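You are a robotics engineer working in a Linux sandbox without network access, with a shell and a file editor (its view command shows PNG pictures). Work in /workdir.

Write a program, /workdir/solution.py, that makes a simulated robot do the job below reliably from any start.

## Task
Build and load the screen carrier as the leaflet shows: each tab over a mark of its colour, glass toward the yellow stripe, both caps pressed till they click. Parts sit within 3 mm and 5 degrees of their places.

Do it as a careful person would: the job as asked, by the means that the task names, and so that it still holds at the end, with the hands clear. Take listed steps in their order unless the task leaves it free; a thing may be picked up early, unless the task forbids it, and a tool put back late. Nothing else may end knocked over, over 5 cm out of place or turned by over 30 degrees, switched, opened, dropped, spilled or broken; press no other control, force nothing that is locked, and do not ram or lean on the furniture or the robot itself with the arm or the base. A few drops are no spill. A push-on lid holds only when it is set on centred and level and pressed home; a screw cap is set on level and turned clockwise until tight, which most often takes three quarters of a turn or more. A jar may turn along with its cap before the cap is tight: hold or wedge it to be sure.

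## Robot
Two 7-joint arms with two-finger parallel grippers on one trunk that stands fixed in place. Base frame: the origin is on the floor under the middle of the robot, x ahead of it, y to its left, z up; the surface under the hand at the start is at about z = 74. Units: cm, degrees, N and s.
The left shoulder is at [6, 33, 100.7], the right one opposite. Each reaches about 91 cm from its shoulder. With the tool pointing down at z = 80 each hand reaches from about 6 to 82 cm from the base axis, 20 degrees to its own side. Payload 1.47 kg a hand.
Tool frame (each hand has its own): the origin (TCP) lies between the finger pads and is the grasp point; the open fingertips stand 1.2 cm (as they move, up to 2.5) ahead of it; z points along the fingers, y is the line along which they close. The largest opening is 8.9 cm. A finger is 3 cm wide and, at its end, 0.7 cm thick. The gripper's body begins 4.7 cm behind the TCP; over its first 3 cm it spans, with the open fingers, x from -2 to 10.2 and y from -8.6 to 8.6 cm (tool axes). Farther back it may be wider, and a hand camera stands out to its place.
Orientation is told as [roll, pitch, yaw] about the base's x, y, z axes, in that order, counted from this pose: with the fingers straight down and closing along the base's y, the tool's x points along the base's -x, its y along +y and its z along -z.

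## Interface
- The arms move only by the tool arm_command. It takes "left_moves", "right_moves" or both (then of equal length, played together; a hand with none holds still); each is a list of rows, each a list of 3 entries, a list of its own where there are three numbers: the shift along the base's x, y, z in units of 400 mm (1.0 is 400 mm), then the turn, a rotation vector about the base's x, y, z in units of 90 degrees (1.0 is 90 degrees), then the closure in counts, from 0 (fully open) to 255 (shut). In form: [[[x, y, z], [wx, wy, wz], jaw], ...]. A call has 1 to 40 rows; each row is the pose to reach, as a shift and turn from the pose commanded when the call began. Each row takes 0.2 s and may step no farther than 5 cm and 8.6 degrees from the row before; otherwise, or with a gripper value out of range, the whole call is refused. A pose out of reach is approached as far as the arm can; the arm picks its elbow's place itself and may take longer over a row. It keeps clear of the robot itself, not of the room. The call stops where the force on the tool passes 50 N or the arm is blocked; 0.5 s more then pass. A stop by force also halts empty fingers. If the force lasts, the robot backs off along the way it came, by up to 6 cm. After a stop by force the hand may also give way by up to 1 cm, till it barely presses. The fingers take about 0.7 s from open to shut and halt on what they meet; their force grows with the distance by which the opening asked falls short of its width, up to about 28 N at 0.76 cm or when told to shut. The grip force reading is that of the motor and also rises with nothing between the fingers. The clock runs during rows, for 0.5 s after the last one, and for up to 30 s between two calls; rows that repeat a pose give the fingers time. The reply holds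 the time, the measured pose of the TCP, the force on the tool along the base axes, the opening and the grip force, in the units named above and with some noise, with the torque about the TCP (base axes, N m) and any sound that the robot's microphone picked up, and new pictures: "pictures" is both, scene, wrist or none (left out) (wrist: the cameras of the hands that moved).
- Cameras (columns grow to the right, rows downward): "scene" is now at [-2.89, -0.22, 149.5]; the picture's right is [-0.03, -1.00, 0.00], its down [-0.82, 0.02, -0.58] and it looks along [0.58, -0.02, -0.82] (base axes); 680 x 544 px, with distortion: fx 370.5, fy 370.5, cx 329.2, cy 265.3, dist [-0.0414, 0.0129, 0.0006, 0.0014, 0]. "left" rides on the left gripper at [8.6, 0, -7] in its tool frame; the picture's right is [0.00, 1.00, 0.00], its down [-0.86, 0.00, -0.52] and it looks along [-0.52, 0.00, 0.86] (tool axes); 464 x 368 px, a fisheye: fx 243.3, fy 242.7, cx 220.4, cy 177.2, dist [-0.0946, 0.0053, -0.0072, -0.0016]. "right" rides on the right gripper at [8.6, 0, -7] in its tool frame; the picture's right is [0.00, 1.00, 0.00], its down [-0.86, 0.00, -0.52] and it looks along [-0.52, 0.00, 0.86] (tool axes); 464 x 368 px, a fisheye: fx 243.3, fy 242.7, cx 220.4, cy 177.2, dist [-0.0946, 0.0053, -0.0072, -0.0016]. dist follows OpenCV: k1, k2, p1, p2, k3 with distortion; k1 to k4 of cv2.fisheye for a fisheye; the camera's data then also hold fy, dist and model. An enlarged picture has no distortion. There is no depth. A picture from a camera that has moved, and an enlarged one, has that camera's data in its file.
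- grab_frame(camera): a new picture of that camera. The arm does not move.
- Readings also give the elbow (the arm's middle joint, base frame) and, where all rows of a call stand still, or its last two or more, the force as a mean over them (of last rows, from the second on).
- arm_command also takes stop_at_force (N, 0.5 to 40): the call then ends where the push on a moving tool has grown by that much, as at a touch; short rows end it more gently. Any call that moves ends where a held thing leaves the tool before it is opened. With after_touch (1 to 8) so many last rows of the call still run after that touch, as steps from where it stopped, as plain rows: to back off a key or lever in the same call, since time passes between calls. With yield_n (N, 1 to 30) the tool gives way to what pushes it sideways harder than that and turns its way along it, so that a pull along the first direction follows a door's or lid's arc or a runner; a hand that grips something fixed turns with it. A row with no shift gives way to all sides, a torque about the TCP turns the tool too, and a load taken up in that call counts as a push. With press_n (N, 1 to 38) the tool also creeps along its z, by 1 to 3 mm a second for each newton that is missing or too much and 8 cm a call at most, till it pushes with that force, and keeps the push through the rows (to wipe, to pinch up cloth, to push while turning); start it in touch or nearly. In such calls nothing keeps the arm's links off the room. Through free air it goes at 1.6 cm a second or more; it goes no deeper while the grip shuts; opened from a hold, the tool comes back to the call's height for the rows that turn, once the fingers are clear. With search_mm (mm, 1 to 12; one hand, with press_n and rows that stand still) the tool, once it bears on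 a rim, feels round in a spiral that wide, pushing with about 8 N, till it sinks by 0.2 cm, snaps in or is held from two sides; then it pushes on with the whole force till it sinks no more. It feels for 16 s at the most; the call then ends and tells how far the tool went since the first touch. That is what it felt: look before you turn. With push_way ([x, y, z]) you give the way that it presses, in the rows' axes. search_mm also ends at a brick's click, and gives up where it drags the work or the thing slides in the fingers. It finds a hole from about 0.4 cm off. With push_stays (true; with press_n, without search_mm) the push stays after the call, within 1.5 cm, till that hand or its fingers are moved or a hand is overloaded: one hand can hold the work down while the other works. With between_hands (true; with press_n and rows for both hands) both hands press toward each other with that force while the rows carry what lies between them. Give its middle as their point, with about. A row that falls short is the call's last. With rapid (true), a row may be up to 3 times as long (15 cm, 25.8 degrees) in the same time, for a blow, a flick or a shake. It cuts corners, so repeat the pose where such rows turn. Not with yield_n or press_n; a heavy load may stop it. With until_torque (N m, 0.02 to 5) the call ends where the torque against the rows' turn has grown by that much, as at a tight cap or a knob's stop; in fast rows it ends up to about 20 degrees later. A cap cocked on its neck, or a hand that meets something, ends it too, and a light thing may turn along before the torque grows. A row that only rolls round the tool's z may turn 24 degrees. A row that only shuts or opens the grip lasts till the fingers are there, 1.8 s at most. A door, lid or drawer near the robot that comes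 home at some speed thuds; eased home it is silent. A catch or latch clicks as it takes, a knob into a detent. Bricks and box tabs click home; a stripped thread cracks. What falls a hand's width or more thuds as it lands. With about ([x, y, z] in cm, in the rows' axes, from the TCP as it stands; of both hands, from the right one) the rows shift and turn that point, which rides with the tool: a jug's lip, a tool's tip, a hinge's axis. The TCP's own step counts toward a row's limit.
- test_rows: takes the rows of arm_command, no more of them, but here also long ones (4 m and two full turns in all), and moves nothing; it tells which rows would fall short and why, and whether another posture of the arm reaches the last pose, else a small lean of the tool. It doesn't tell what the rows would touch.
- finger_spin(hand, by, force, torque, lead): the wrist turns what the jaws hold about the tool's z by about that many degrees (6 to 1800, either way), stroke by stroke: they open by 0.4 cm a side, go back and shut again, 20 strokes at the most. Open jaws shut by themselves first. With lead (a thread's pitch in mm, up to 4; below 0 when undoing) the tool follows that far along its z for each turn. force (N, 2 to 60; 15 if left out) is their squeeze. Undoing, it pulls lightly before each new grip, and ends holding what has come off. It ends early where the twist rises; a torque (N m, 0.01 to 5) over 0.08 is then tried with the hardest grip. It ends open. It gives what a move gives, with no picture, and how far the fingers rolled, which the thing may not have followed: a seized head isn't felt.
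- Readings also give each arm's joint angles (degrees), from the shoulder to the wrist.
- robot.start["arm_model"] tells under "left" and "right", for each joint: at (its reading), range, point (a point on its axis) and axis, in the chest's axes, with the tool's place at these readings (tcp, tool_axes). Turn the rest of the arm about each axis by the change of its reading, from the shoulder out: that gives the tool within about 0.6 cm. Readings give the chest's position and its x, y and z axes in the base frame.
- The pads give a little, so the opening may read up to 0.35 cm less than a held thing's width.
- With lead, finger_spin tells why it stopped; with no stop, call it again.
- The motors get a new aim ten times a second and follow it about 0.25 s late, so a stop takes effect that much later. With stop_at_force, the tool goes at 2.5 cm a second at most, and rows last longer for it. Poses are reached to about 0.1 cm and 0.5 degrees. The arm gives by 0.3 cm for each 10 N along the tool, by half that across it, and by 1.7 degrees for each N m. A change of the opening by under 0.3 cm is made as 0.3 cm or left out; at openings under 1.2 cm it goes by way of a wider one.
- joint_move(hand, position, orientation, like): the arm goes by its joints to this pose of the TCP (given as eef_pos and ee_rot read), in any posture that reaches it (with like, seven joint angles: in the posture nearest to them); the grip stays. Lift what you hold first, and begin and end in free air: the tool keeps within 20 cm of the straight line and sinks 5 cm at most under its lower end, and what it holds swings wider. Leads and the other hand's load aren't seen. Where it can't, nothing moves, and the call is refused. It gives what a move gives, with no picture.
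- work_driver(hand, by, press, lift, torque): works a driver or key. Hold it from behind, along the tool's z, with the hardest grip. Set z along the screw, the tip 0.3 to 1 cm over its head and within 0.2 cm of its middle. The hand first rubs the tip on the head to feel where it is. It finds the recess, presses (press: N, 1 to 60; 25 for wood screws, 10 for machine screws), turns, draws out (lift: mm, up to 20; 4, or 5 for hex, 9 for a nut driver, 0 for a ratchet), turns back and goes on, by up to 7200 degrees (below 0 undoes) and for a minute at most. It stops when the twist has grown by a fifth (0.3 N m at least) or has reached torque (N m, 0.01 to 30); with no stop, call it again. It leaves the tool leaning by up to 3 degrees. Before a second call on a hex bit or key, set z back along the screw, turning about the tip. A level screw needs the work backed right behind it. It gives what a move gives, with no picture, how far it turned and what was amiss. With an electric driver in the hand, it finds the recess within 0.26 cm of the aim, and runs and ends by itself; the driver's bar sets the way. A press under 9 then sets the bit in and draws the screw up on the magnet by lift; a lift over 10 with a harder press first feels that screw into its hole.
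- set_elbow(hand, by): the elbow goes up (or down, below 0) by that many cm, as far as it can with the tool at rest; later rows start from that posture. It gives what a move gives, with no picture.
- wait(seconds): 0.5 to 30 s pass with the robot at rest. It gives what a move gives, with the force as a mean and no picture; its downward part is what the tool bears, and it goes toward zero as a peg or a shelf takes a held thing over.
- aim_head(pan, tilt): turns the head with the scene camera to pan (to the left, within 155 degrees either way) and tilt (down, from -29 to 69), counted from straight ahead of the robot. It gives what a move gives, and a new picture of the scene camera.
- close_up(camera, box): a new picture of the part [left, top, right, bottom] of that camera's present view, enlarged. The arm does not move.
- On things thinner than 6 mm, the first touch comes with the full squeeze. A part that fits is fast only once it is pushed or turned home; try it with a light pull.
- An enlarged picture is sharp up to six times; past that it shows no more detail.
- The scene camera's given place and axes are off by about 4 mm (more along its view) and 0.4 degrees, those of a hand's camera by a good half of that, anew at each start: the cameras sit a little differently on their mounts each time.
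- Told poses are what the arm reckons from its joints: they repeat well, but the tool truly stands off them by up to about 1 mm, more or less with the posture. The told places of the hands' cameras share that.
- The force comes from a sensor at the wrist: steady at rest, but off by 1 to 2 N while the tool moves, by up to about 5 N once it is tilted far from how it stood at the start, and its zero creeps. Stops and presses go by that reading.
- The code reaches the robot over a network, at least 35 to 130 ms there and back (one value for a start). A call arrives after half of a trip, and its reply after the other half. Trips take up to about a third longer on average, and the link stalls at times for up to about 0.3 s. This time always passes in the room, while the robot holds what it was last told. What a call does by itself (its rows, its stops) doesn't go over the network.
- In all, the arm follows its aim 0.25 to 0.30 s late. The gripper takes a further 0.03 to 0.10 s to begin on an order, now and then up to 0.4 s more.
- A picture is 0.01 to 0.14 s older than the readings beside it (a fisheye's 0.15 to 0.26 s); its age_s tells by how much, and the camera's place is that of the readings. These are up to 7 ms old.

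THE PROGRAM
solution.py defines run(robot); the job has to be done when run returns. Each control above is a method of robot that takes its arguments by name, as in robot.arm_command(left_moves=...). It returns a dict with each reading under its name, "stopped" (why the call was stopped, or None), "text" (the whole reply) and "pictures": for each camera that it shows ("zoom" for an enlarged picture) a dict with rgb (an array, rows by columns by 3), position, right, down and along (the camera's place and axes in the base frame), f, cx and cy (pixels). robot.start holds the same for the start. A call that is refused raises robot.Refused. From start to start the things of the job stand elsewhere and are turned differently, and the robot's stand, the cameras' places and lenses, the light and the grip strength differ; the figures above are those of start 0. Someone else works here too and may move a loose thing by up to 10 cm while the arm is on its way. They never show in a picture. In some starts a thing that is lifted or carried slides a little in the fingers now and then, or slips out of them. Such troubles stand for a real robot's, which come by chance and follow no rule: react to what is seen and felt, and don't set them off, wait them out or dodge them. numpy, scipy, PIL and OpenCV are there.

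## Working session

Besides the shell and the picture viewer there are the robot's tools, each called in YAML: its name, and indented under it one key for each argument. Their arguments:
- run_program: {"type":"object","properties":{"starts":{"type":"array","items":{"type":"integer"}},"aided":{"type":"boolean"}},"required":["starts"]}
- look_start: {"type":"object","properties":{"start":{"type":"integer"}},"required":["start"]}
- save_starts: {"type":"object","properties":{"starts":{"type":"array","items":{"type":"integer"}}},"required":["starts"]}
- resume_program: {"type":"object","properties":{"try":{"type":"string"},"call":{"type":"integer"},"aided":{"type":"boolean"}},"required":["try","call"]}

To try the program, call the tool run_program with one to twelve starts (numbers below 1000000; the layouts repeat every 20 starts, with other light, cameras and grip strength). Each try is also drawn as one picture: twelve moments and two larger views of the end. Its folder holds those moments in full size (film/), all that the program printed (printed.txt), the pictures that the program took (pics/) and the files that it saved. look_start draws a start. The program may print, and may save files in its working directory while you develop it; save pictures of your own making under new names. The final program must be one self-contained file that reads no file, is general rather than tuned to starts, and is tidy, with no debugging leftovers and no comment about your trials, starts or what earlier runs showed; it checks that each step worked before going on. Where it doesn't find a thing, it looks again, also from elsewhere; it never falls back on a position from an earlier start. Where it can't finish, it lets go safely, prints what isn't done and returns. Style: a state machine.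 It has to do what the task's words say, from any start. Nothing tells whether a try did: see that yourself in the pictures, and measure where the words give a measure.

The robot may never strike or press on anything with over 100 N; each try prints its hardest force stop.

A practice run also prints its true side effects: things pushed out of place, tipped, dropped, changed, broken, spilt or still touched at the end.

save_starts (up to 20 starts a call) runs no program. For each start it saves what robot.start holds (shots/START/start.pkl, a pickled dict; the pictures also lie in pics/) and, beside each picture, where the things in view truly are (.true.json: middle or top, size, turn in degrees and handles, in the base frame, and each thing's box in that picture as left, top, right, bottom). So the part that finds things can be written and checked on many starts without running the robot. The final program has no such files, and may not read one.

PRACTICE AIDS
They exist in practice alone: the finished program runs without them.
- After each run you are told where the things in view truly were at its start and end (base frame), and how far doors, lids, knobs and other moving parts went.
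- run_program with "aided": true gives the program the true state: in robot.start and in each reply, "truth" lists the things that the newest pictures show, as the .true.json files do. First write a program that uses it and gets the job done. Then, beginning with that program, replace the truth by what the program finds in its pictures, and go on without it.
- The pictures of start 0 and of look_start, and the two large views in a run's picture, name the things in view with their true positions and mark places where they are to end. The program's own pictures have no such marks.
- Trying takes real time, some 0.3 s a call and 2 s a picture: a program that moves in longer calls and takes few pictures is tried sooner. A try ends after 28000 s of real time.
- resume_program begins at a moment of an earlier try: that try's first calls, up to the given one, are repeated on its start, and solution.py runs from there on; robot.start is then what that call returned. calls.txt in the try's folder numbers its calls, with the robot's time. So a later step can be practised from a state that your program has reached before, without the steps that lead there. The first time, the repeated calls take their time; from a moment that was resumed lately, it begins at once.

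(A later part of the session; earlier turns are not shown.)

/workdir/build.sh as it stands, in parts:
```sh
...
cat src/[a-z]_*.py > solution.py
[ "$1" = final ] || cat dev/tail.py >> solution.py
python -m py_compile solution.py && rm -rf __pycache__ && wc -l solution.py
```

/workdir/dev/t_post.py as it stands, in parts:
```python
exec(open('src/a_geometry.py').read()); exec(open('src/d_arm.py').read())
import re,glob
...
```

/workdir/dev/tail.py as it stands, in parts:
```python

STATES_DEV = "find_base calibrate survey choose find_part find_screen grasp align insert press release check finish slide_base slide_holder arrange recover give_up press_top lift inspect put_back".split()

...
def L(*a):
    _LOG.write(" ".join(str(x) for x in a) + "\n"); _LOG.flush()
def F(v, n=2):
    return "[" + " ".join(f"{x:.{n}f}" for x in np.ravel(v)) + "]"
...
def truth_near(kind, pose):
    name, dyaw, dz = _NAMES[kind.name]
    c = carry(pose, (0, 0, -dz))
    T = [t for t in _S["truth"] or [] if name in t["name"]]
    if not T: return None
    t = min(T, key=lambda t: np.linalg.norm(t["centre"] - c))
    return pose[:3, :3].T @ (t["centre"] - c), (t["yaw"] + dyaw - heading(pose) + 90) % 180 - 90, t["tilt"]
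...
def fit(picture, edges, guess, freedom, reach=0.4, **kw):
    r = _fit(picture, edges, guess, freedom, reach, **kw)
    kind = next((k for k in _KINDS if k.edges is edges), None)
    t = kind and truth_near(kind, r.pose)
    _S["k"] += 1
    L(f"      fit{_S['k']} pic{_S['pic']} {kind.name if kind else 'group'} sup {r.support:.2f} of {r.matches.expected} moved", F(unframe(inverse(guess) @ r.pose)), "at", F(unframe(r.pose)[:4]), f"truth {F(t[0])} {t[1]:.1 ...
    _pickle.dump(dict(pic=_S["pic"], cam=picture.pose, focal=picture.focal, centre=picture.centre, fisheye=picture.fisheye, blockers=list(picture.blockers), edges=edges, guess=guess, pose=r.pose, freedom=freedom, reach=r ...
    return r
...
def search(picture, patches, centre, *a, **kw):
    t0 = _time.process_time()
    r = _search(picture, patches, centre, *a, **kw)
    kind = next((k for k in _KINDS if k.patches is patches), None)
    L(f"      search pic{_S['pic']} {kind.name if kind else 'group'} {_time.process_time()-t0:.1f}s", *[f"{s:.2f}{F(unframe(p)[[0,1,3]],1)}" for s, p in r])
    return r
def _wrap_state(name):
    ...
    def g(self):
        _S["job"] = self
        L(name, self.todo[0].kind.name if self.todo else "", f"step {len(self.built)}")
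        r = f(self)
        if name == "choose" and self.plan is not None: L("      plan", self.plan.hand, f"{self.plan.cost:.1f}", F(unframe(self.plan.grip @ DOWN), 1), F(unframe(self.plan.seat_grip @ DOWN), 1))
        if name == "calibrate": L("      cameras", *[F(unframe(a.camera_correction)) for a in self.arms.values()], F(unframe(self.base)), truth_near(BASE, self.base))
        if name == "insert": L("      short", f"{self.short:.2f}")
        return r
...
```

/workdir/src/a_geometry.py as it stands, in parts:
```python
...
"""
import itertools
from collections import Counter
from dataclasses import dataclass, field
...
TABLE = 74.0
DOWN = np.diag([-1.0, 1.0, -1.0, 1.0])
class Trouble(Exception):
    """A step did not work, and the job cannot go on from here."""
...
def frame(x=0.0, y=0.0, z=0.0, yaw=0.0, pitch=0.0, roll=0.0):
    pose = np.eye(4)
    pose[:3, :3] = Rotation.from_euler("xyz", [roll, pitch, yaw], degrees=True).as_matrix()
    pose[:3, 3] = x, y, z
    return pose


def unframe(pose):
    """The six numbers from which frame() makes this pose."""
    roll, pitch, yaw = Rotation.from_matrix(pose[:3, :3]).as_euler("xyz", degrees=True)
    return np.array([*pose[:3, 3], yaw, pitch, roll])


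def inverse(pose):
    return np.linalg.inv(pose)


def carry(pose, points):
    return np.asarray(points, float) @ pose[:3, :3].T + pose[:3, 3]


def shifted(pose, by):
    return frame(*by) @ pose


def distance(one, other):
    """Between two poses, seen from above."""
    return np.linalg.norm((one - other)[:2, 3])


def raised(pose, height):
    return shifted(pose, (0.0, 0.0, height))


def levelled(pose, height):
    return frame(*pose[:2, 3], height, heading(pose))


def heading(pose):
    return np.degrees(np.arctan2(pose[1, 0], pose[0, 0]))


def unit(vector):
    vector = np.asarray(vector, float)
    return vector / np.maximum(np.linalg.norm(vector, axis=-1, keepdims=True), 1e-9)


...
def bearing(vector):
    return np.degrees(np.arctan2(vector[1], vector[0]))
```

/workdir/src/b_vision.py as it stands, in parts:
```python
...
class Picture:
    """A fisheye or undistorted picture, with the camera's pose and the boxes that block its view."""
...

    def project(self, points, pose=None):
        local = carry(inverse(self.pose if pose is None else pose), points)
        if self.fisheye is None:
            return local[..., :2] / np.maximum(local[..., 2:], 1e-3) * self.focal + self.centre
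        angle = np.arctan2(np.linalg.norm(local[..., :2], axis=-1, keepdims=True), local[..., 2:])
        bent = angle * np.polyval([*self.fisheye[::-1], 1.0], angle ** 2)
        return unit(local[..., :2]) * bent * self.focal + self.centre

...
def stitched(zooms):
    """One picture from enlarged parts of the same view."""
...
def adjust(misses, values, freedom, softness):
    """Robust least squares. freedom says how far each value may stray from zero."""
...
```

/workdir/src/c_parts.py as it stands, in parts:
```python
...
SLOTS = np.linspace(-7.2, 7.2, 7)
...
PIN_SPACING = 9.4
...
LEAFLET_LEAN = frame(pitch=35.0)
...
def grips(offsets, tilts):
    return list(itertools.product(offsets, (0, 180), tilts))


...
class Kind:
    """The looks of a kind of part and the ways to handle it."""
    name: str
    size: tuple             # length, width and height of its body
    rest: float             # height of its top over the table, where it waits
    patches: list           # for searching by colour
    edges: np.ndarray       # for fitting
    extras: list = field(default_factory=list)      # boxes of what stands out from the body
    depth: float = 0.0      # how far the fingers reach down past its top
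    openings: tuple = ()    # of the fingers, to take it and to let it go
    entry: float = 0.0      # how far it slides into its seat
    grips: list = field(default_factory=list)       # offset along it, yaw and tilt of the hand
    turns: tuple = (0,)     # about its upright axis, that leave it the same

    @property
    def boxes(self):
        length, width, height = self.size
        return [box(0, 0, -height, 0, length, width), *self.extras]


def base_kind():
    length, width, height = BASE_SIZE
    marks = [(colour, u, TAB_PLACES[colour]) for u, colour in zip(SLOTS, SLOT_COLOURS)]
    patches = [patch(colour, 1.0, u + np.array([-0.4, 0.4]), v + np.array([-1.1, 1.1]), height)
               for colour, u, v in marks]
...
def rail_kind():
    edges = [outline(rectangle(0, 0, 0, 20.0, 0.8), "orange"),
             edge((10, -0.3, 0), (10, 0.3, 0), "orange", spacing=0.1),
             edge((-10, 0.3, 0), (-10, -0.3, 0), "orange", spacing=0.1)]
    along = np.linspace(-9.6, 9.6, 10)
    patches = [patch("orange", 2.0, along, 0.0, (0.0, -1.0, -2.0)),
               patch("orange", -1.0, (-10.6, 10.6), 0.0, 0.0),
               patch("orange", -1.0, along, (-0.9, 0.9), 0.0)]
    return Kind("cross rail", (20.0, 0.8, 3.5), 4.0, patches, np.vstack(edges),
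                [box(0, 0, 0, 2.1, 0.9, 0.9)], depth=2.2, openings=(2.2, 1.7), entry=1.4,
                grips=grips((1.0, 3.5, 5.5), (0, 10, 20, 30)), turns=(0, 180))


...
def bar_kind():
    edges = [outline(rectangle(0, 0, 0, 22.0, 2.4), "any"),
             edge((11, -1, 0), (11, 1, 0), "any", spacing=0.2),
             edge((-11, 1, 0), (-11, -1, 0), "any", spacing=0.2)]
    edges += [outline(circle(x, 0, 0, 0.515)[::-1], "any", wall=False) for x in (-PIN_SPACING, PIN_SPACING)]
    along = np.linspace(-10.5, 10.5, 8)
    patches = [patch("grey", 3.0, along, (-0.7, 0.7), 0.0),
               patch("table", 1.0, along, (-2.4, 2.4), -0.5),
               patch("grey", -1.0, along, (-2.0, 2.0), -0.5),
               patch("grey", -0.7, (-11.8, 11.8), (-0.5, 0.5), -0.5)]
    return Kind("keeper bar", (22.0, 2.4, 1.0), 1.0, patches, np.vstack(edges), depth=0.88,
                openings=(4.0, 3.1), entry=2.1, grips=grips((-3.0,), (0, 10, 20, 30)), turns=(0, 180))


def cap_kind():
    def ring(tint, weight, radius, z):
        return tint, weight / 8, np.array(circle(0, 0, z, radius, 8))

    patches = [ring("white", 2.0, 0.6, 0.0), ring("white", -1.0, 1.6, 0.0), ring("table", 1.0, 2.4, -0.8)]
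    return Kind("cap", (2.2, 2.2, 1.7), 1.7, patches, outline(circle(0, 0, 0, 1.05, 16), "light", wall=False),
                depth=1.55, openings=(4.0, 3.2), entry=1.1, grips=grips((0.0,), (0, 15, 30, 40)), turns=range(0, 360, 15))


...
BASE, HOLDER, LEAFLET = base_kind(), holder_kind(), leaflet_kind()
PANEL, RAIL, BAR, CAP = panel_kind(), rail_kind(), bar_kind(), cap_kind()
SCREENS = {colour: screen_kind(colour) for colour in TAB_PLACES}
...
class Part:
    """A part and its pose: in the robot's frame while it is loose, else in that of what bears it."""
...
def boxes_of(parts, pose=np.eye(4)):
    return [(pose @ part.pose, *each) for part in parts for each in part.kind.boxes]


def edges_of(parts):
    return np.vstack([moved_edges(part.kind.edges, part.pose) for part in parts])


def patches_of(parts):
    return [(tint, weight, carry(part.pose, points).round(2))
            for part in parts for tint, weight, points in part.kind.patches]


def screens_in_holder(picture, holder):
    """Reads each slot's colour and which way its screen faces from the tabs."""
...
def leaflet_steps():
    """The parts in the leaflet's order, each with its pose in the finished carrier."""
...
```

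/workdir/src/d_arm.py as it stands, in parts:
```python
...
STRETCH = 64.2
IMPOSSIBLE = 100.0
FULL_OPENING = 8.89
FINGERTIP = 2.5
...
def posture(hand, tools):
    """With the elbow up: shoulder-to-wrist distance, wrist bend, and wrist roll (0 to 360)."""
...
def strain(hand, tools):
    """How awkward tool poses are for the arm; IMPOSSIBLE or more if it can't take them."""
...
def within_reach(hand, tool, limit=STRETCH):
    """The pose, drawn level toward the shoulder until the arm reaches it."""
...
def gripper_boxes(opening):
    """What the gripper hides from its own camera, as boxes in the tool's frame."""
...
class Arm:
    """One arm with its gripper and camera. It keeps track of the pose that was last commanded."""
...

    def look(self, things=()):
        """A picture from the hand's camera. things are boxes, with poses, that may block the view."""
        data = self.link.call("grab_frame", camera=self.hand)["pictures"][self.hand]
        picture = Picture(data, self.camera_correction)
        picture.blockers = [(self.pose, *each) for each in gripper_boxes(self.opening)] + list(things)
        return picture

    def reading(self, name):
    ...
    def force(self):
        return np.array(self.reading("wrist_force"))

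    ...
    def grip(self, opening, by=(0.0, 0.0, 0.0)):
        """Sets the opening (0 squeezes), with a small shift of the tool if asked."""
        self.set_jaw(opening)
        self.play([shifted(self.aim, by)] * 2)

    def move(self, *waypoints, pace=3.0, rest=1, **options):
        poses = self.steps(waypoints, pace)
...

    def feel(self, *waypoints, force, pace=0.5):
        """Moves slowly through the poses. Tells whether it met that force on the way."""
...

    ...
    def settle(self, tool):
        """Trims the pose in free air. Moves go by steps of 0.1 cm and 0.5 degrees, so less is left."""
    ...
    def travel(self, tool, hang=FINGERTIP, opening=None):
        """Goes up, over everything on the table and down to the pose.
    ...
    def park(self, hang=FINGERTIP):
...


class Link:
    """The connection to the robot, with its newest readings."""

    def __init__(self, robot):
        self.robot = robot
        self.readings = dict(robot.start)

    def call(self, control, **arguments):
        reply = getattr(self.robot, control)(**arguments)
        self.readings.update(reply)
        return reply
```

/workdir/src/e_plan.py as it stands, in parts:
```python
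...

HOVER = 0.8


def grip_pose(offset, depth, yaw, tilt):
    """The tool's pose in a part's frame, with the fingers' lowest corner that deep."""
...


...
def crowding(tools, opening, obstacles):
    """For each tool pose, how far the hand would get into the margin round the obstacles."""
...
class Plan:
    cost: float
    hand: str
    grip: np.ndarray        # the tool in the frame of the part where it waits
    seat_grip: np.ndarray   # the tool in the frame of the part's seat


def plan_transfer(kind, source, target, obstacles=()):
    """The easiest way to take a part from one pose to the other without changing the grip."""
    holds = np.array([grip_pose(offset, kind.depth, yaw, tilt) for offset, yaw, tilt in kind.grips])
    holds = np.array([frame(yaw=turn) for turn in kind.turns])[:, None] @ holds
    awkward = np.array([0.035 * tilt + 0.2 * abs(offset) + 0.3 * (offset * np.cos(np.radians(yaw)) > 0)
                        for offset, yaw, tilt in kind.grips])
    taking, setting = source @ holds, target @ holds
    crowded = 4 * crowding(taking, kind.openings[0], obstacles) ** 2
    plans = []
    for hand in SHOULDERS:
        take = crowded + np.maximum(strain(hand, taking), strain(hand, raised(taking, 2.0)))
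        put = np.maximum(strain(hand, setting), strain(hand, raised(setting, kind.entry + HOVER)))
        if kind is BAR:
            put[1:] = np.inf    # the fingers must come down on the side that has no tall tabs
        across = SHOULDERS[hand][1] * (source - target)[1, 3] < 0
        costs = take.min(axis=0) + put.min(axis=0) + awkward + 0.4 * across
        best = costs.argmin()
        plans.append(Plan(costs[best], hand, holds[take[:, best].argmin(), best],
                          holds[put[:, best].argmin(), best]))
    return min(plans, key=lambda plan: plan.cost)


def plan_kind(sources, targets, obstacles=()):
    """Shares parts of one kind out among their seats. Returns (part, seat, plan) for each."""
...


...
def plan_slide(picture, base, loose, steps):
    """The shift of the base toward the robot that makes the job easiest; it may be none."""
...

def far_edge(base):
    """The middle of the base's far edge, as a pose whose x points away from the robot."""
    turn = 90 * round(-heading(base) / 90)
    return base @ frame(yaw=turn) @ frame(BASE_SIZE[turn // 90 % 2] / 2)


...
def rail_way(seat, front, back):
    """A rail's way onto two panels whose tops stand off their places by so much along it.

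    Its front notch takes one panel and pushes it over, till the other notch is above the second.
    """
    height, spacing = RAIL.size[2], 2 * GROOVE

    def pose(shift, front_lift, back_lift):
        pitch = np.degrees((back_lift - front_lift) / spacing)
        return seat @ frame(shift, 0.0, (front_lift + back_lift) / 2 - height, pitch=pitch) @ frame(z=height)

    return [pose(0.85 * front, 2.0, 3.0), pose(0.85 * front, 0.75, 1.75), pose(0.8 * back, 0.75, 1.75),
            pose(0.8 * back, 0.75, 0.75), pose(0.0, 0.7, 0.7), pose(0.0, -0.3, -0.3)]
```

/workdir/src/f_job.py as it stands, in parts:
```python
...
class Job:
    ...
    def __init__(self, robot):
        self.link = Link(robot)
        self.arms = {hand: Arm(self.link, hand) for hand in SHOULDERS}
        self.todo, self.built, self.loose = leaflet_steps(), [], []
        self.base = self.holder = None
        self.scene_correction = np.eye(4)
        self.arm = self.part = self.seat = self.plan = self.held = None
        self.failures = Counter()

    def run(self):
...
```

```bash
cd /workdir && git init -q . 2>/dev/null; printf 'runs\nshots\nview\npics\nstart0\n__pycache__\n' > .gitignore; git add -A >/dev/null 2>&1; git -c user.name=a -c user.email=a@b commit -qm first 2>/dev/null
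mv src/f_job.py src/g_job.py
cat > src/f_bench.py <<'E'
# ---------------------------------------------------------------- what is where

LEVEL = (0.5, 0.5, 0.0, 3.0, 0.0, 0.0)
TABLE_MIDDLE, TABLE_REACH = np.array([62.0, 0.0, TABLE]), (38.0, 68.0)
SURE = 0.5


def look_for(picture, patches, edges, guess, reach, turns, freedom=LEVEL, cell=0.2):
    """Searches round the guess by colour, then fits the edges. Returns None if they don't agree."""
    for _, pose in search(picture, patches, guess[:3, 3], reach, heading(guess) + np.array(turns), cell):
        sight = fit(picture, edges, pose, freedom, 3 * cell)
        if sight.support > SURE:
            return sight
    return None


class Bench:
    """What is known of the things on the table, and how pictures bring it up to date."""

    def __init__(self):
        self.todo, self.built, self.loose = leaflet_steps(), [], []
        self.base = self.holder = self.leaflet = None
        self.vacant = []    # parts that a closer look did not bear out

    def carrier(self):
        return [Part(BASE, np.eye(4)), *self.built]

    def screens(self):
        return [part for part in self.loose if part.kind.is_screen]

    def missing(self, kind):
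        return sum(step.kind is kind for step in self.todo) - sum(part.kind is kind for part in self.loose)

    def obstacles(self):
        standing = [Part(kind, pose) for kind, pose in ((HOLDER, self.holder), (LEAFLET, self.leaflet))
                    if pose is not None]
        return boxes_of(self.carrier(), self.base) + boxes_of(standing)

    def forget(self, part):
        self.loose.remove(part)
        self.vacant.append(part)

    def find_base(self, picture, guess, reach, turns, cell=0.4):
        frame_parts = [part for part in self.carrier() if part.kind in (BASE, PANEL, RAIL)]
        rigid = frame_parts if len(frame_parts) > 3 else frame_parts[:1]
        for _, pose in search(picture, patches_of(frame_parts), guess[:3, 3], reach,
                              heading(guess) + np.array(turns), cell, least=0.2):
            return self.follow_base(picture, pose)
        return False

    def follow_base(self, picture, guess):
        """Refines the carrier's pose from a picture that shows it close to the guess."""
        rigid = [part for part in self.carrier() if part.kind in (BASE, PANEL, RAIL)]
        if not any(part.kind is RAIL for part in rigid):
            rigid = rigid[:1]   # panels lean till a rail holds them
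        sight = fit(picture.behind(boxes_of(self.built, guess)), edges_of(rigid), guess, LEVEL, 0.5)
        if sight.support > SURE:
            self.base = sight.pose
        return sight.support > SURE

    def place_holder(self, pose):
        for screen in self.screens():
            screen.pose = pose @ inverse(self.holder) @ screen.pose
        self.holder = pose

    def stock(self):
        return [Part(screen.kind, inverse(self.holder) @ screen.pose) for screen in self.screens()]

    def find_holder(self, picture):
        rim = [each for each in HOLDER.patches if each[0] == "table"]
        patches = HOLDER.patches if self.holder is None else rim + patches_of(self.stock())
        for _, pose in search(picture, patches, TABLE_MIDDLE, TABLE_REACH, np.arange(0, 360, 2), 0.3, 4, (8, 8), 0.1):
            if distance(pose, self.base) > 16:
                self.holder = pose
                self.loose = [part for part in self.loose if not part.kind.is_screen]
                self.loose += [Part(part.kind, pose @ part.pose) for part in screens_in_holder(picture, pose)]
                return

    def take_stock(self, picture):
        """Looks for those things whose places are not known."""
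        picture = picture.behind(boxes_of(self.built, self.base))
        if self.leaflet is None:
            for _, pose in search(picture, LEAFLET.patches, (self.base[0, 3] + 28, 0.0, TABLE), (16, 30),
                                  np.arange(-30, 31, 2), 0.4, least=0.55):
                self.leaflet = pose @ frame(x=-1.5) @ LEAFLET_LEAN
        if any(self.missing(kind) for kind in SCREENS.values()):
            self.find_holder(picture)
        for kind in filter(self.missing, (PANEL, RAIL, BAR, CAP)):
            for _, pose in search(picture, kind.patches, TABLE_MIDDLE + (0, 0, kind.rest), TABLE_REACH, kind.headings,
                                  min(0.3, kind.size[0] / 11), 6, (kind.size[0], 2.5), kind.least):
                known = [part.pose for part in self.loose + self.vacant if part.kind is kind]
                if self.missing(kind) > 0 and all(distance(pose, each) > 2.0 for each in known):
                    self.loose.append(Part(kind, pose))

    def follow_part(self, picture, part):
        """Refines a loose part's pose from close by. Tells whether it is still there."""
        kind = part.kind
        turns, leeway = ([0], 0.0) if kind is CAP else (range(-6, 7), 2.0)
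        sight = look_for(picture, kind.patches, kind.edges, part.pose, 1.8, turns, (0.5, 0.5, 0, leeway, 0, 0), 0.1)
        if sight:
            part.pose = sight.pose
        return sight is not None

    def follow_screen(self, picture, screen):
        """Refines the poses of the holder and of a screen in it.

        Returns how far the screen's top leans off its slot, or None if they are not there.
        """
        stock = self.stock()
        turns = np.arange(-3, 4) if len(stock) > 3 else np.zeros(1)
        for _, pose in search(picture, patches_of(stock), self.holder[:3, 3], 1.4, heading(self.holder) + turns, 0.1):
            holder = fit(picture.behind(boxes_of(stock, pose)), edges_of([Part(HOLDER, np.eye(4)), *stock]), pose, LEVEL, 0.6)
            if holder.support > SURE:
                self.place_holder(holder.pose)
                tab = fit(picture, screen.kind.edges, screen.pose, (0.3, 0.6, 0, 0, 0, 0), 0.7)
                if tab.support > SURE:
                    along, across, _ = (inverse(screen.pose) @ tab.pose)[:3, 3]
                    screen.pose = screen.pose @ frame(x=along)
                    return 0.85 * across * screen.pose[:3, 1]
        return None

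    def see_panel(self, picture, seat):
        """The best fit of a panel that stands in its groove and may lean."""
        return max((fit(picture, PANEL.edges, self.base @ seat.pose @ frame(y=lean), (0.15, 0.3, 0, 0.3, 0, 0), 0.25)
                    for lean in (0.0, 0.3, 0.6)), key=lambda sight: sight.support * sight.matches.expected)

    def way_in(self, picture, seat):
        """The poses by which a part goes from above its seat into it, as the picture shows the carrier."""
        kind, target = seat.kind, self.base @ seat.pose
        if kind is RAIL:
            front, back = ((self.see_panel(picture, panel).pose - self.base @ panel.pose)[:3, 3] @ target[:3, 0]
                           for panel in sorted(self.built[:2], key=lambda panel: -panel.pose[1, 3]))
            return rail_way(target, front, back)
        if kind in (BAR, CAP):
            hidden = picture.behind(boxes_of(self.built, self.base))
            far, near = (fit(hidden, RAIL.edges, self.base @ rail.pose, (0.1, 0.1, 0, 0.3, 0, 0), 0.3).pose[:3, 3]
                         for rail in self.built[2:4])
            place = (far + near) / 2 + (far - near) * seat.pose[0, 3] / (2 * PIN_SPACING)
            target = frame(*place[:2], target[2, 3], bearing(far - near))
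        return [raised(target, kind.entry + HOVER), target]


E
cat > src/g_job.py <<'E'
# ---------------------------------------------------------------- the job

VIEW_HEIGHT = TABLE + 15.2
NUDGES = [(0.0, 0.0), (0.0, 0.0), (0.2, 0.0), (-0.2, 0.0), (0.0, 0.2), (0.0, -0.2), (0.4, 0.0), (-0.4, 0.0)]
LONGEST_DRAG = 4.2


class Job:
    """The state machine. Each state is a method that returns the state to go on with."""

    def __init__(self, robot):
        self.link = Link(robot)
        self.arms = {hand: Arm(self.link, hand) for hand in SHOULDERS}
        self.bench = Bench()
        self.scene_correction = np.eye(4)
        self.arm = self.part = self.seat = self.plan = self.lean = self.held = self.way = None
        self.failures = Counter()

    def run(self):
        state = self.find_base
        while state:
            try:
                state = state()
            except Dropped:
                state = self.recover
            except (Trouble, self.link.robot.Refused) as trouble:
                state = self.give_up(trouble)

    def again(self, state, reason, limit=4):
        """Goes back to a state, unless the same thing has gone wrong too often in this step."""
        self.failures[reason] += 1
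        if self.failures[reason] > limit:
            raise Trouble(reason)
        return state

    def use(self, hand):
        for arm in self.arms.values():
            if arm.hand != hand:
                arm.park()
        self.arm = self.arms[hand]

    # ------------------------------------------------------------ looking over the table

    def overview(self):
        """An enlarged picture of the table from the head, with both arms out of the way."""
        for arm in self.arms.values():
            arm.park(self.hang() if arm is self.arm else FINGERTIP)
        view = Picture(self.link.call("aim_head", pan=0.0, tilt=48.0)["pictures"]["scene"])
        corners = view.project([(30, 62, TABLE), (30, -62, TABLE), (105, 0, TABLE + 6)])
        (left, top), (right, bottom) = np.clip([corners.min(0), corners.max(0)], 0, view.rgb.shape[1::-1])
        cuts = np.linspace(left + 4, right - 4, 4)
        boxes = [[int(start - 4), int(top), int(end + 4), int(bottom)] for start, end in zip(cuts, cuts[1:])]
        picture = stitched([self.link.call("close_up", camera="scene", box=each)["pictures"]["zoom"] for each in boxes])
        picture.pose = picture.pose @ self.scene_correction
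        return picture

    def views(self):
        """Pictures of the table: from the head, then from each hand at several places."""
        yield self.overview()
        if self.held is None:
            for hand, shoulder in SHOULDERS.items():
                self.use(hand)
                for x, y in ((70, 0.9), (62, 1.5), (45, 1.2), (45, 0.3), (66, 0.2)):
                    place = np.array([x, y * shoulder[1], TABLE + 24])
                    tool = frame(*place, bearing(place - shoulder) + 180, 20.0) @ DOWN
                    self.arm.travel(within_reach(hand, tool), opening=FULL_OPENING)
                    yield self.arm.look()

    def find_base(self):
        for picture in self.views():
            if self.bench.find_base(picture, frame(*TABLE_MIDDLE), (30, 45), range(0, 360, 3)):
                return self.calibrate if not self.bench.built and self.held is None else self.align
        raise Trouble("the base is not to be seen")

    def calibrate(self):
        """Each hand sees the base from three sides, which tells how the cameras sit on their mounts."""
        bench = self.bench
        for hand, shoulder in SHOULDERS.items():
            self.use(hand)
            sights = []
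            for roll in (90, 180, 270):
                tool = frame(*bench.base[:2, 3], VIEW_HEIGHT, bearing(bench.base[:3, 3] - shoulder) + roll)
                self.arm.travel(within_reach(hand, tool @ frame(x=3.0) @ DOWN, 63.0), opening=FULL_OPENING)
                sights.append(look_for(self.arm.look(), BASE.patches, BASE.edges, bench.base, 3.0, range(-4, 5),
                                       (0.5, 0.5, 0.3, 2.0, 0.5, 0.5)))
            solution = all(sights) and hand_eye([sight.matches for sight in sights], levelled(sights[-1].pose, TABLE))
            if not solution:
                return self.again(self.find_base, "the hands do not see the base where it should be")
            bench.base, correction = solution
            self.arm.camera_correction = self.arm.camera_correction @ correction
        return self.arrange

    def arrange(self):
        """Lines the head's camera up with the hands, and decides whether the base must come nearer."""
        bench, picture = self.bench, self.overview()
        seen = look_for(picture, BASE.patches, BASE.edges, bench.base, 2.5, range(-3, 4), cell=0.3)
        if not seen:
            return self.again(self.find_base, "the head does not see the base where it should be")
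        correction = inverse(picture.pose) @ bench.base @ inverse(seen.pose) @ picture.pose
        self.scene_correction, picture.pose = self.scene_correction @ correction, picture.pose @ correction
        bench.take_stock(picture)
        self.drag = plan_drag(bench.holder, bench.screens()) if bench.screens() else np.zeros(3)
        parts = [Part(part.kind, shifted(part.pose, self.drag * part.kind.is_screen)) for part in bench.loose]
        self.slide = plan_slide(picture, bench.base, parts, bench.todo)
        return self.slide_base if self.slide.any() else self.choose

    def slide_base(self):
        """Hooks the base's far edge with both fingers and draws it nearer."""
        bench = self.bench
        hand, hooks = plan_hook(bench.base, self.slide, bench.obstacles()[1:])
        self.use(hand)
        arm, goal = self.arm, shifted(bench.base, self.slide)
        arm.travel(within_reach(hand, raised(hooks[0], 3.0)), opening=HOOK_OPENING)
        if not arm.feel(hooks[0], force=5.0):
            for hook in hooks[1:]:
                risen = arm.pose[2, 3] - arm.aim[2, 3]
                if arm.feel(raised(hook, -min(risen, 0.8)), force=20.0):
                    break
        arm.move(shifted(arm.pose, (0.8, 0.0, 0.3)), within_reach(hand, shifted(arm.pose, (0.8, 0.0, 3.0))))
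        arm.travel(self.view_from(frame(*goal[:3, 3], heading(arm.aim @ DOWN)) @ DOWN), opening=FULL_OPENING)
        if not bench.find_base(arm.look(), goal, 12.0, range(-20, 21, 2)):
            return self.again(self.find_base, "the base is lost from sight")
        if distance(bench.base, goal) > 2.0:
            return self.again(self.arrange, "the base does not come nearer")
        return self.choose

    def survey(self):
        """Looks for the parts that the next step needs."""
        kind = self.bench.todo[0].kind
        for picture in self.views():
            self.bench.take_stock(picture)
            if self.bench.missing(kind) <= 0:
                return self.choose
        self.bench.vacant.clear()
        return self.again(self.survey, f"a {kind.name} is not to be seen", 1)

    # ------------------------------------------------------------ taking a part

    def choose(self):
        """Picks the part, the hand and the grip for the leaflet's next step."""
        bench = self.bench
        if not bench.todo:
            return self.finish
        self.seat, kind = bench.todo[0], bench.todo[0].kind
        if self.drag.any():
            self.part, self.plan = plan_drag_grip(bench.screens())
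        elif bench.missing(kind) > 0:
            return self.survey
        else:
            parts = [part for part in bench.loose if part.kind is kind]
            seats = [Part(kind, bench.base @ step.pose) for step in bench.todo if step.kind is kind]
            self.part, _, self.plan = plan_kind(parts, seats, bench.obstacles() if kind in (BAR, CAP) else ())[0]
        if self.plan.cost >= IMPOSSIBLE:
            raise Trouble(f"a {kind.name} is out of reach")
        self.use(self.plan.hand)
        return self.find_screen if self.part.kind.is_screen else self.find_part

    def view_from(self, tool):
        return within_reach(self.arm.hand, raised(tool, max(0.0, VIEW_HEIGHT - tool[2, 3])))

    def find_part(self):
        self.arm.travel(self.view_from(self.part.pose @ self.plan.grip), opening=FULL_OPENING)
        self.lean = np.zeros(3)
        if self.bench.follow_part(self.arm.look(), self.part):
            return self.grasp
        self.bench.forget(self.part)
        return self.again(self.survey, f"the {self.part.kind.name} is not where it was seen", 6)

    def find_screen(self):
        """A screen is seen from beside its plane, where its tab shows its face."""
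        tool = self.part.pose @ self.plan.grip
        aside = tool[:3, 1] * np.sign(tool[:3, 1] @ (SHOULDERS[self.arm.hand] - tool[:3, 3]))
        self.arm.travel(self.view_from(shifted(tool, 6 * aside - 3 * tool[:3, 0])), opening=self.part.kind.openings[0])
        self.lean = self.bench.follow_screen(self.arm.look(), self.part)
        if self.lean is not None:
            return self.grasp
        self.bench.find_holder(self.overview())
        return self.again(self.choose, f"the {self.part.kind.name} is not where it was seen")

    def grasp(self):
        arm, kind = self.arm, self.part.kind
        tool = self.part.pose @ self.plan.grip
        above = within_reach(arm.hand, raised(shifted(tool, self.lean), tool[2, 3] * 0 + 1.0 + self.part.pose[2, 3] - tool[2, 3] + FINGERTIP + 0.8))
        arm.grip(kind.openings[0])
        arm.travel(above)
        arm.settle(above)
        blocked = arm.feel(shifted(tool, self.lean), force=6.0)
        if not blocked:
            arm.grip(0.0, by=-self.lean)
        if blocked or abs(arm.opening - kind.size[1] + 0.04) > 0.2:
            arm.grip(kind.openings[0])
            arm.move(above)
            return self.again(self.choose, f"the fingers miss the {kind.name}")
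        if self.drag.any():
            return self.drag_holder
        x, _, z, _, pitch, _ = unframe(inverse(arm.pose) @ tool)
        self.held = frame(x, 0.0, z, pitch=pitch) @ inverse(self.plan.seat_grip)
        arm.move(within_reach(arm.hand, raised(arm.aim, 2.0)), pace=0.7, rest=0)
        return self.align

    def drag_holder(self):
        """Draws the holder nearer by its nearest screen, so that the farthest comes within reach."""
        arm, start = self.arm, self.arm.pose
        arm.feel(shifted(arm.aim, self.drag), force=14.0, pace=0.4)
        moved = (arm.pose - start)[:3, 3] * (1, 1, 0)
        arm.grip(self.part.kind.openings[0], by=(arm.pose - arm.aim)[:3, 3])
        arm.move(raised(arm.aim, 5.0), pace=1.0, rest=0)
        self.bench.place_holder(shifted(self.bench.holder, moved))
        self.drag = np.zeros(3)
        return self.choose

    # ------------------------------------------------------------ setting it in

    def hang(self):
        """How far the fingers or their load reach below the tool point."""
        if self.held is None:
            return FINGERTIP
        length, _, height = self.seat.kind.size
        corners = carry(self.arm.pose @ self.held, [(side * length / 2, 0, -height) for side in (-1, 1)])
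        return max(FINGERTIP, self.arm.pose[2, 3] - corners[:, 2].min())

    def align(self):
        """Holds the part over its seat, and sees both in one picture."""
        arm, bench, kind = self.arm, self.bench, self.seat.kind
        view = raised(bench.base @ self.seat.pose @ inverse(self.held), kind.entry + HOVER + 2.0 * (kind is CAP))
        if kind is BAR:
            view = shifted(view, 3.5 * view[:3, 1])
        arm.travel(within_reach(arm.hand, view), self.hang())
        if arm.opening < kind.size[1] - 0.2:
            raise Dropped
        picture = arm.look()
        load = fit(picture, kind.edges, arm.pose @ self.held, (0.3, 0.05, 0.3, 0.3, 2.0, 0.0), 0.3)
        if load.support > SURE and kind in (PANEL, BAR):
            self.held = inverse(arm.pose) @ load.pose
        picture = picture.behind(boxes_of([Part(kind, arm.pose @ self.held)]))
        if not bench.follow_base(picture, bench.base):
            return self.again(self.find_base, "the carrier is not where it was seen")
        self.way = bench.way_in(picture, self.seat)
        return self.insert

    def insert(self):
        arm, kind, target = self.arm, self.seat.kind, self.way[-1]
        reason = f"the {kind.name} does not go in"
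        nudge = target[:3, :2] @ NUDGES[self.failures[reason]]
        above, *way, home = [shifted(pose, nudge) @ inverse(self.held) for pose in self.way]
        self.link.sounds.clear()
        arm.move(above, pace=1.5)
        arm.settle(above)
        arm.feel(*way, raised(home, -0.3), force=10.0)
        self.short = (arm.pose - home)[2, 3]
        if self.short < 0.4:
            return self.press if kind is CAP else self.release
        arm.move(raised(arm.aim, (above - arm.aim)[2, 3]), pace=1.0)
        return self.again(self.align, reason, len(NUDGES) - 1)

    def press(self):
        """Pushes the cap down till it clicks."""
        arm = self.arm
        for _ in range(6):
            if "snap" in self.link.sounds or arm.force[2] > 38.0:
                break
            arm.move(raised(arm.aim, -0.5), pace=0.25, rest=0)
        if "snap" not in self.link.sounds:
            raise Trouble("a cap does not click")
        arm.move(raised(arm.aim, (self.way[-1] @ inverse(self.held) - arm.aim)[2, 3]), pace=0.5, rest=0)
        return self.release

    def release(self):
        arm, kind, u = self.arm, self.seat.kind, self.seat.pose[0, 3]
        beside_rail = kind.is_screen and abs(u) > SLOTS[-2] + 1.0
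        away = -0.2 * np.sign(u) * beside_rail * self.bench.base[:3, 0]
        arm.grip(kind.openings[1], by=(arm.pose - arm.aim)[:3, 3] + away)
        self.held = None
        arm.move(within_reach(arm.hand, raised(arm.aim, kind.depth + 1.0)), pace=1.0, rest=0)
        return self.check

    def check(self):
        """Sees from above that the part sits in its place."""
        arm, bench, kind = self.arm, self.bench, self.seat.kind
        arm.travel(self.view_from(raised(arm.aim, 3.0)))
        arm.grip(FULL_OPENING)
        picture = arm.look()
        bench.follow_base(picture.behind(boxes_of([self.seat], bench.base)), bench.base)
        if kind is PANEL:
            bench.see_panel(picture, self.seat)
        else:
            fit(picture, kind.edges, bench.base @ self.seat.pose, (0.3, 0.3, 0.2, 1.0, 1.0, 0.0), 0.3)
        bench.loose.remove(self.part)
        bench.todo.remove(self.seat)
        bench.built.append(self.seat)
        self.failures.clear()
        return self.choose

    # ------------------------------------------------------------ mishaps and the end

    def recover(self):
        """After a part has left the fingers, it is looked for again, first where it came from."""
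        self.held = None
        self.arm.move(self.view_from(self.arm.aim))
        self.arm.look()
        self.overview()
        return self.again(self.choose, f"the {self.seat.kind.name} slips from the fingers")

    def give_up(self, trouble):
        print(f"Stopped because {trouble}. Not done:", ", ".join(step.kind.name for step in self.bench.todo))

    def finish(self):
        for arm in self.arms.values():
            arm.park()
        print("The carrier is built and loaded.")


def run(robot):
    Job(robot).run()
E
python - <<'E'
s=open('src/g_job.py').read()
s=s.replace("above = within_reach(arm.hand, raised(shifted(tool, self.lean), tool[2, 3] * 0 + 1.0 + self.part.pose[2, 3] - tool[2, 3] + FINGERTIP + 0.8))","above = within_reach(arm.hand, raised(shifted(tool, self.lean), self.plan.depth + 1.0))")
s=s.replace("LONGEST_DRAG = 4.2\n","")
s=s.replace("        self.failures = Counter()\n","        self.slide = self.drag = np.zeros(3)\n        self.failures = Counter()\n",1)
open('src/g_job.py','w').write(s)

s=open('src/b_vision.py').read()
s=s.replace('''    def project(self, points, pose=None):''','''    def behind(self, boxes):
        """The same picture, with these further boxes known to block the view."""
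        picture = copy.copy(self)
        picture.blockers = self.blockers + boxes
        return picture

    def project(self, points, pose=None):''')
s=s.rstrip("\n")+'''


def hand_eye(views, guess):
    """The true pose of a level thing and the camera's correction, from its matches in several views.

    Returns None if the views do not agree.
    """
    def misses(values):
        return np.concatenate([view.misses(guess @ frame(*values[6:]), view.picture.pose @ frame(*values[:6]))
                               for view in views])

    values = np.zeros(12)
    for softness in (5.0, 0.8):
        values = adjust(misses, values, (0.3, 0.3, 0.3, 0.35, 0.35, 0.35, 0.5, 0.5, 0, 3.0, 0, 0), softness)
    if np.percentile(np.abs(misses(values)), 80) > 1.0:
        return None
    return guess @ frame(*values[6:]), frame(*values[:6])


'''
open('src/b_vision.py','w').write(s)
s=open('src/a_geometry.py').read()
s=s.replace("import itertools\n","import copy\nimport itertools\nimport re\n")
open('src/a_geometry.py','w').write(s)

s=open('src/c_parts.py').read()
s=s.replace('''    turns: tuple = (0,)     # about its upright axis, that leave it the same
''','''    turns: tuple = (0,)     # about its upright axis, that leave it the same
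    least: float = 0.6      # score from which a search takes it for found

    @property
    def is_screen(self):
        return self in SCREENS.values()

    @property
    def headings(self):
        """Those that a search has to try."""
        return [0] if self is CAP else range(0, 360 // len(self.turns), 2)
''')
s=s.replace("grips=grips((1.0, 3.5, 5.5), (0, 10, 20, 30)), turns=(0, 180))","grips=grips((1.0, 3.5, 5.5), (0, 10, 20, 30)), turns=(0, 180), least=0.55)")
s=s.replace("grips=grips((-3.0,), (0, 10, 20, 30)), turns=(0, 180))","grips=grips((-3.0,), (0, 10, 20, 30)), turns=(0, 180), least=0.75)")
s=s.replace("turns=range(0, 360, 15))","turns=range(0, 360, 15), least=0.88)")
open('src/c_parts.py','w').write(s)

s=open('src/d_arm.py').read()
s=s.replace('''    def look(self, things=()):
        """A picture from the hand's camera. things are boxes, with poses, that may block the view."""
        data = self.link.call("grab_frame", camera=self.hand)["pictures"][self.hand]
        picture = Picture(data, self.camera_correction)
        picture.blockers = [(self.pose, *each) for each in gripper_boxes(self.opening)] + list(things)
        return picture
''','''    def look(self):
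        data = self.link.call("grab_frame", camera=self.hand)["pictures"][self.hand]
        return Picture(data, self.camera_correction).behind([(self.pose, *each) for each in gripper_boxes(self.opening)])
''')
s=s.replace('''        self.readings = dict(robot.start)
''','''        self.readings = dict(robot.start)
        self.sounds = []
''').replace('''        self.readings.update(reply)
''','''        self.readings.update(reply)
        self.sounds += re.findall(r"\\w+", " ".join(re.findall(r"heard:(.*)", reply["text"])))
''').replace("with its newest readings.","with its newest readings and the sounds that it has heard.")
open('src/d_arm.py','w').write(s)

s=open('src/e_plan.py').read()
s=s.replace("HOVER = 0.8\n","HOVER = 0.8\nLONGEST_DRAG = 4.2\nHOOK_OPENING = 6.8\n")
s=s.replace('''    seat_grip: np.ndarray   # the tool in the frame of the part's seat
''','''    seat_grip: np.ndarray   # the tool in the frame of the part's seat
    depth: float
''').replace("holds[put[:, best].argmin(), best]))","holds[put[:, best].argmin(), best], kind.depth))")
s=s.replace('''def far_edge(base):''','''def plan_hook(base, slide, obstacles):
    """The hand and its poses for drawing the base along by its far edge."""
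    edge, way = far_edge(base), unit(slide)
    along = -np.linalg.norm((edge - base)[:3, 3]) * (way @ edge[:3, 1]) / abs(way @ edge[:3, 0])
    corner = edge @ frame(1.3, np.clip(along, -5.0, 5.0), 0.35)
    tilts = np.arange(15, 46, 5)
    hooks = np.array([[shifted(corner, way * length) @ frame(yaw=180.0, pitch=tilt) @ DOWN @ frame(1.5, 0.0, -1.9)
                       for tilt in tilts] for length in np.linspace(0.0, np.linalg.norm(slide) + 0.9, 7)])
    crowded = 4 * crowding(hooks, HOOK_OPENING, obstacles) ** 2
    costs = {hand: strain(hand, hooks) + crowded + 0.03 * tilts for hand in SHOULDERS}
    hand = min(costs, key=lambda hand: costs[hand].min(axis=1).sum())
    return hand, [row[best] for row, best in zip(hooks, costs[hand].argmin(axis=1))]


def plan_drag(holder, screens):
    """The shift of the holder that brings its farthest screen within reach; it may be none."""
    def excess(lift):
        return max(min(posture(hand, raised(screen.pose @ grip_pose(offset, screen.kind.depth, yaw, 0), lift))[0]
                       for hand in SHOULDERS for offset, yaw, _ in screen.kind.grips) for screen in screens) - STRETCH

    length = min(LONGEST_DRAG, excess(9.2) + 1.0) * (excess(2.0) > -0.8)
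    return -np.sign(holder[0, 1]) * holder[:3, 1] * length


def plan_drag_grip(screens):
    """The nearest screen, and a deep grip on its middle."""
    screen = min(screens, key=lambda screen: screen.pose[0, 3])
    offset = min((offset for offset, _, _ in screen.kind.grips), key=abs)
    holds = [grip_pose(offset, 3.5, yaw, 0) for yaw in (0, 180)]
    plans = [Plan(strain(hand, screen.pose @ hold), hand, hold, hold, 3.5) for hand in SHOULDERS for hold in holds]
    return screen, min(plans, key=lambda plan: plan.cost)


def far_edge(base):''')
s=s.replace("pose(0.0, 0.7, 0.7), pose(0.0, -0.3, -0.3)]","pose(0.0, 0.7, 0.7), seat]")
open('src/e_plan.py','w').write(s)
s=open('dev/tail.py').read()
s=s.replace('''L(name, self.todo[0].kind.name if self.todo else "", f"step {len(self.built)}")''','''L(name, self.bench.todo[0].kind.name if self.bench.todo else "", f"step {len(self.bench.built)}")''')
s=s.replace("F(unframe(self.base)), truth_near(BASE, self.base))","F(unframe(self.bench.base)))\n        if name == 'arrange': L('      slide', F(self.slide), 'drag', F(self.drag))")
s=s.replace("len(self.built)","len(self.bench.built)").replace("recover give_up","recover drag_holder")
open('dev/tail.py','w').write(s)
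E
sed -i 's/\[a-e\]_/[a-f]_/' dev/mod.py; ./build.sh
cat > dev/brief.sh <<'E'
#!/bin/bash
# brief.sh RUNDIR-prefix [from-regex] [to-regex]: compact log
f=$(ls -d /workdir/runs/$1* | head -1)/log.txt
awk -v a="${2:-.}" -v b="${3:-ZZZZ}" '$0~a{p=1} p&&$0~b{exit} p' $f | sed 's/ M \[[^]]*\]//; s/stop_at_force/saf/; s/(\(left\|right\) hand)//; s/force changed.*/STOP/; s/-0\.00/0/g; s/0\.00/0/g' | cut -c1-170
E
chmod +x dev/brief.sh
```

```text
1526 solution.py
```

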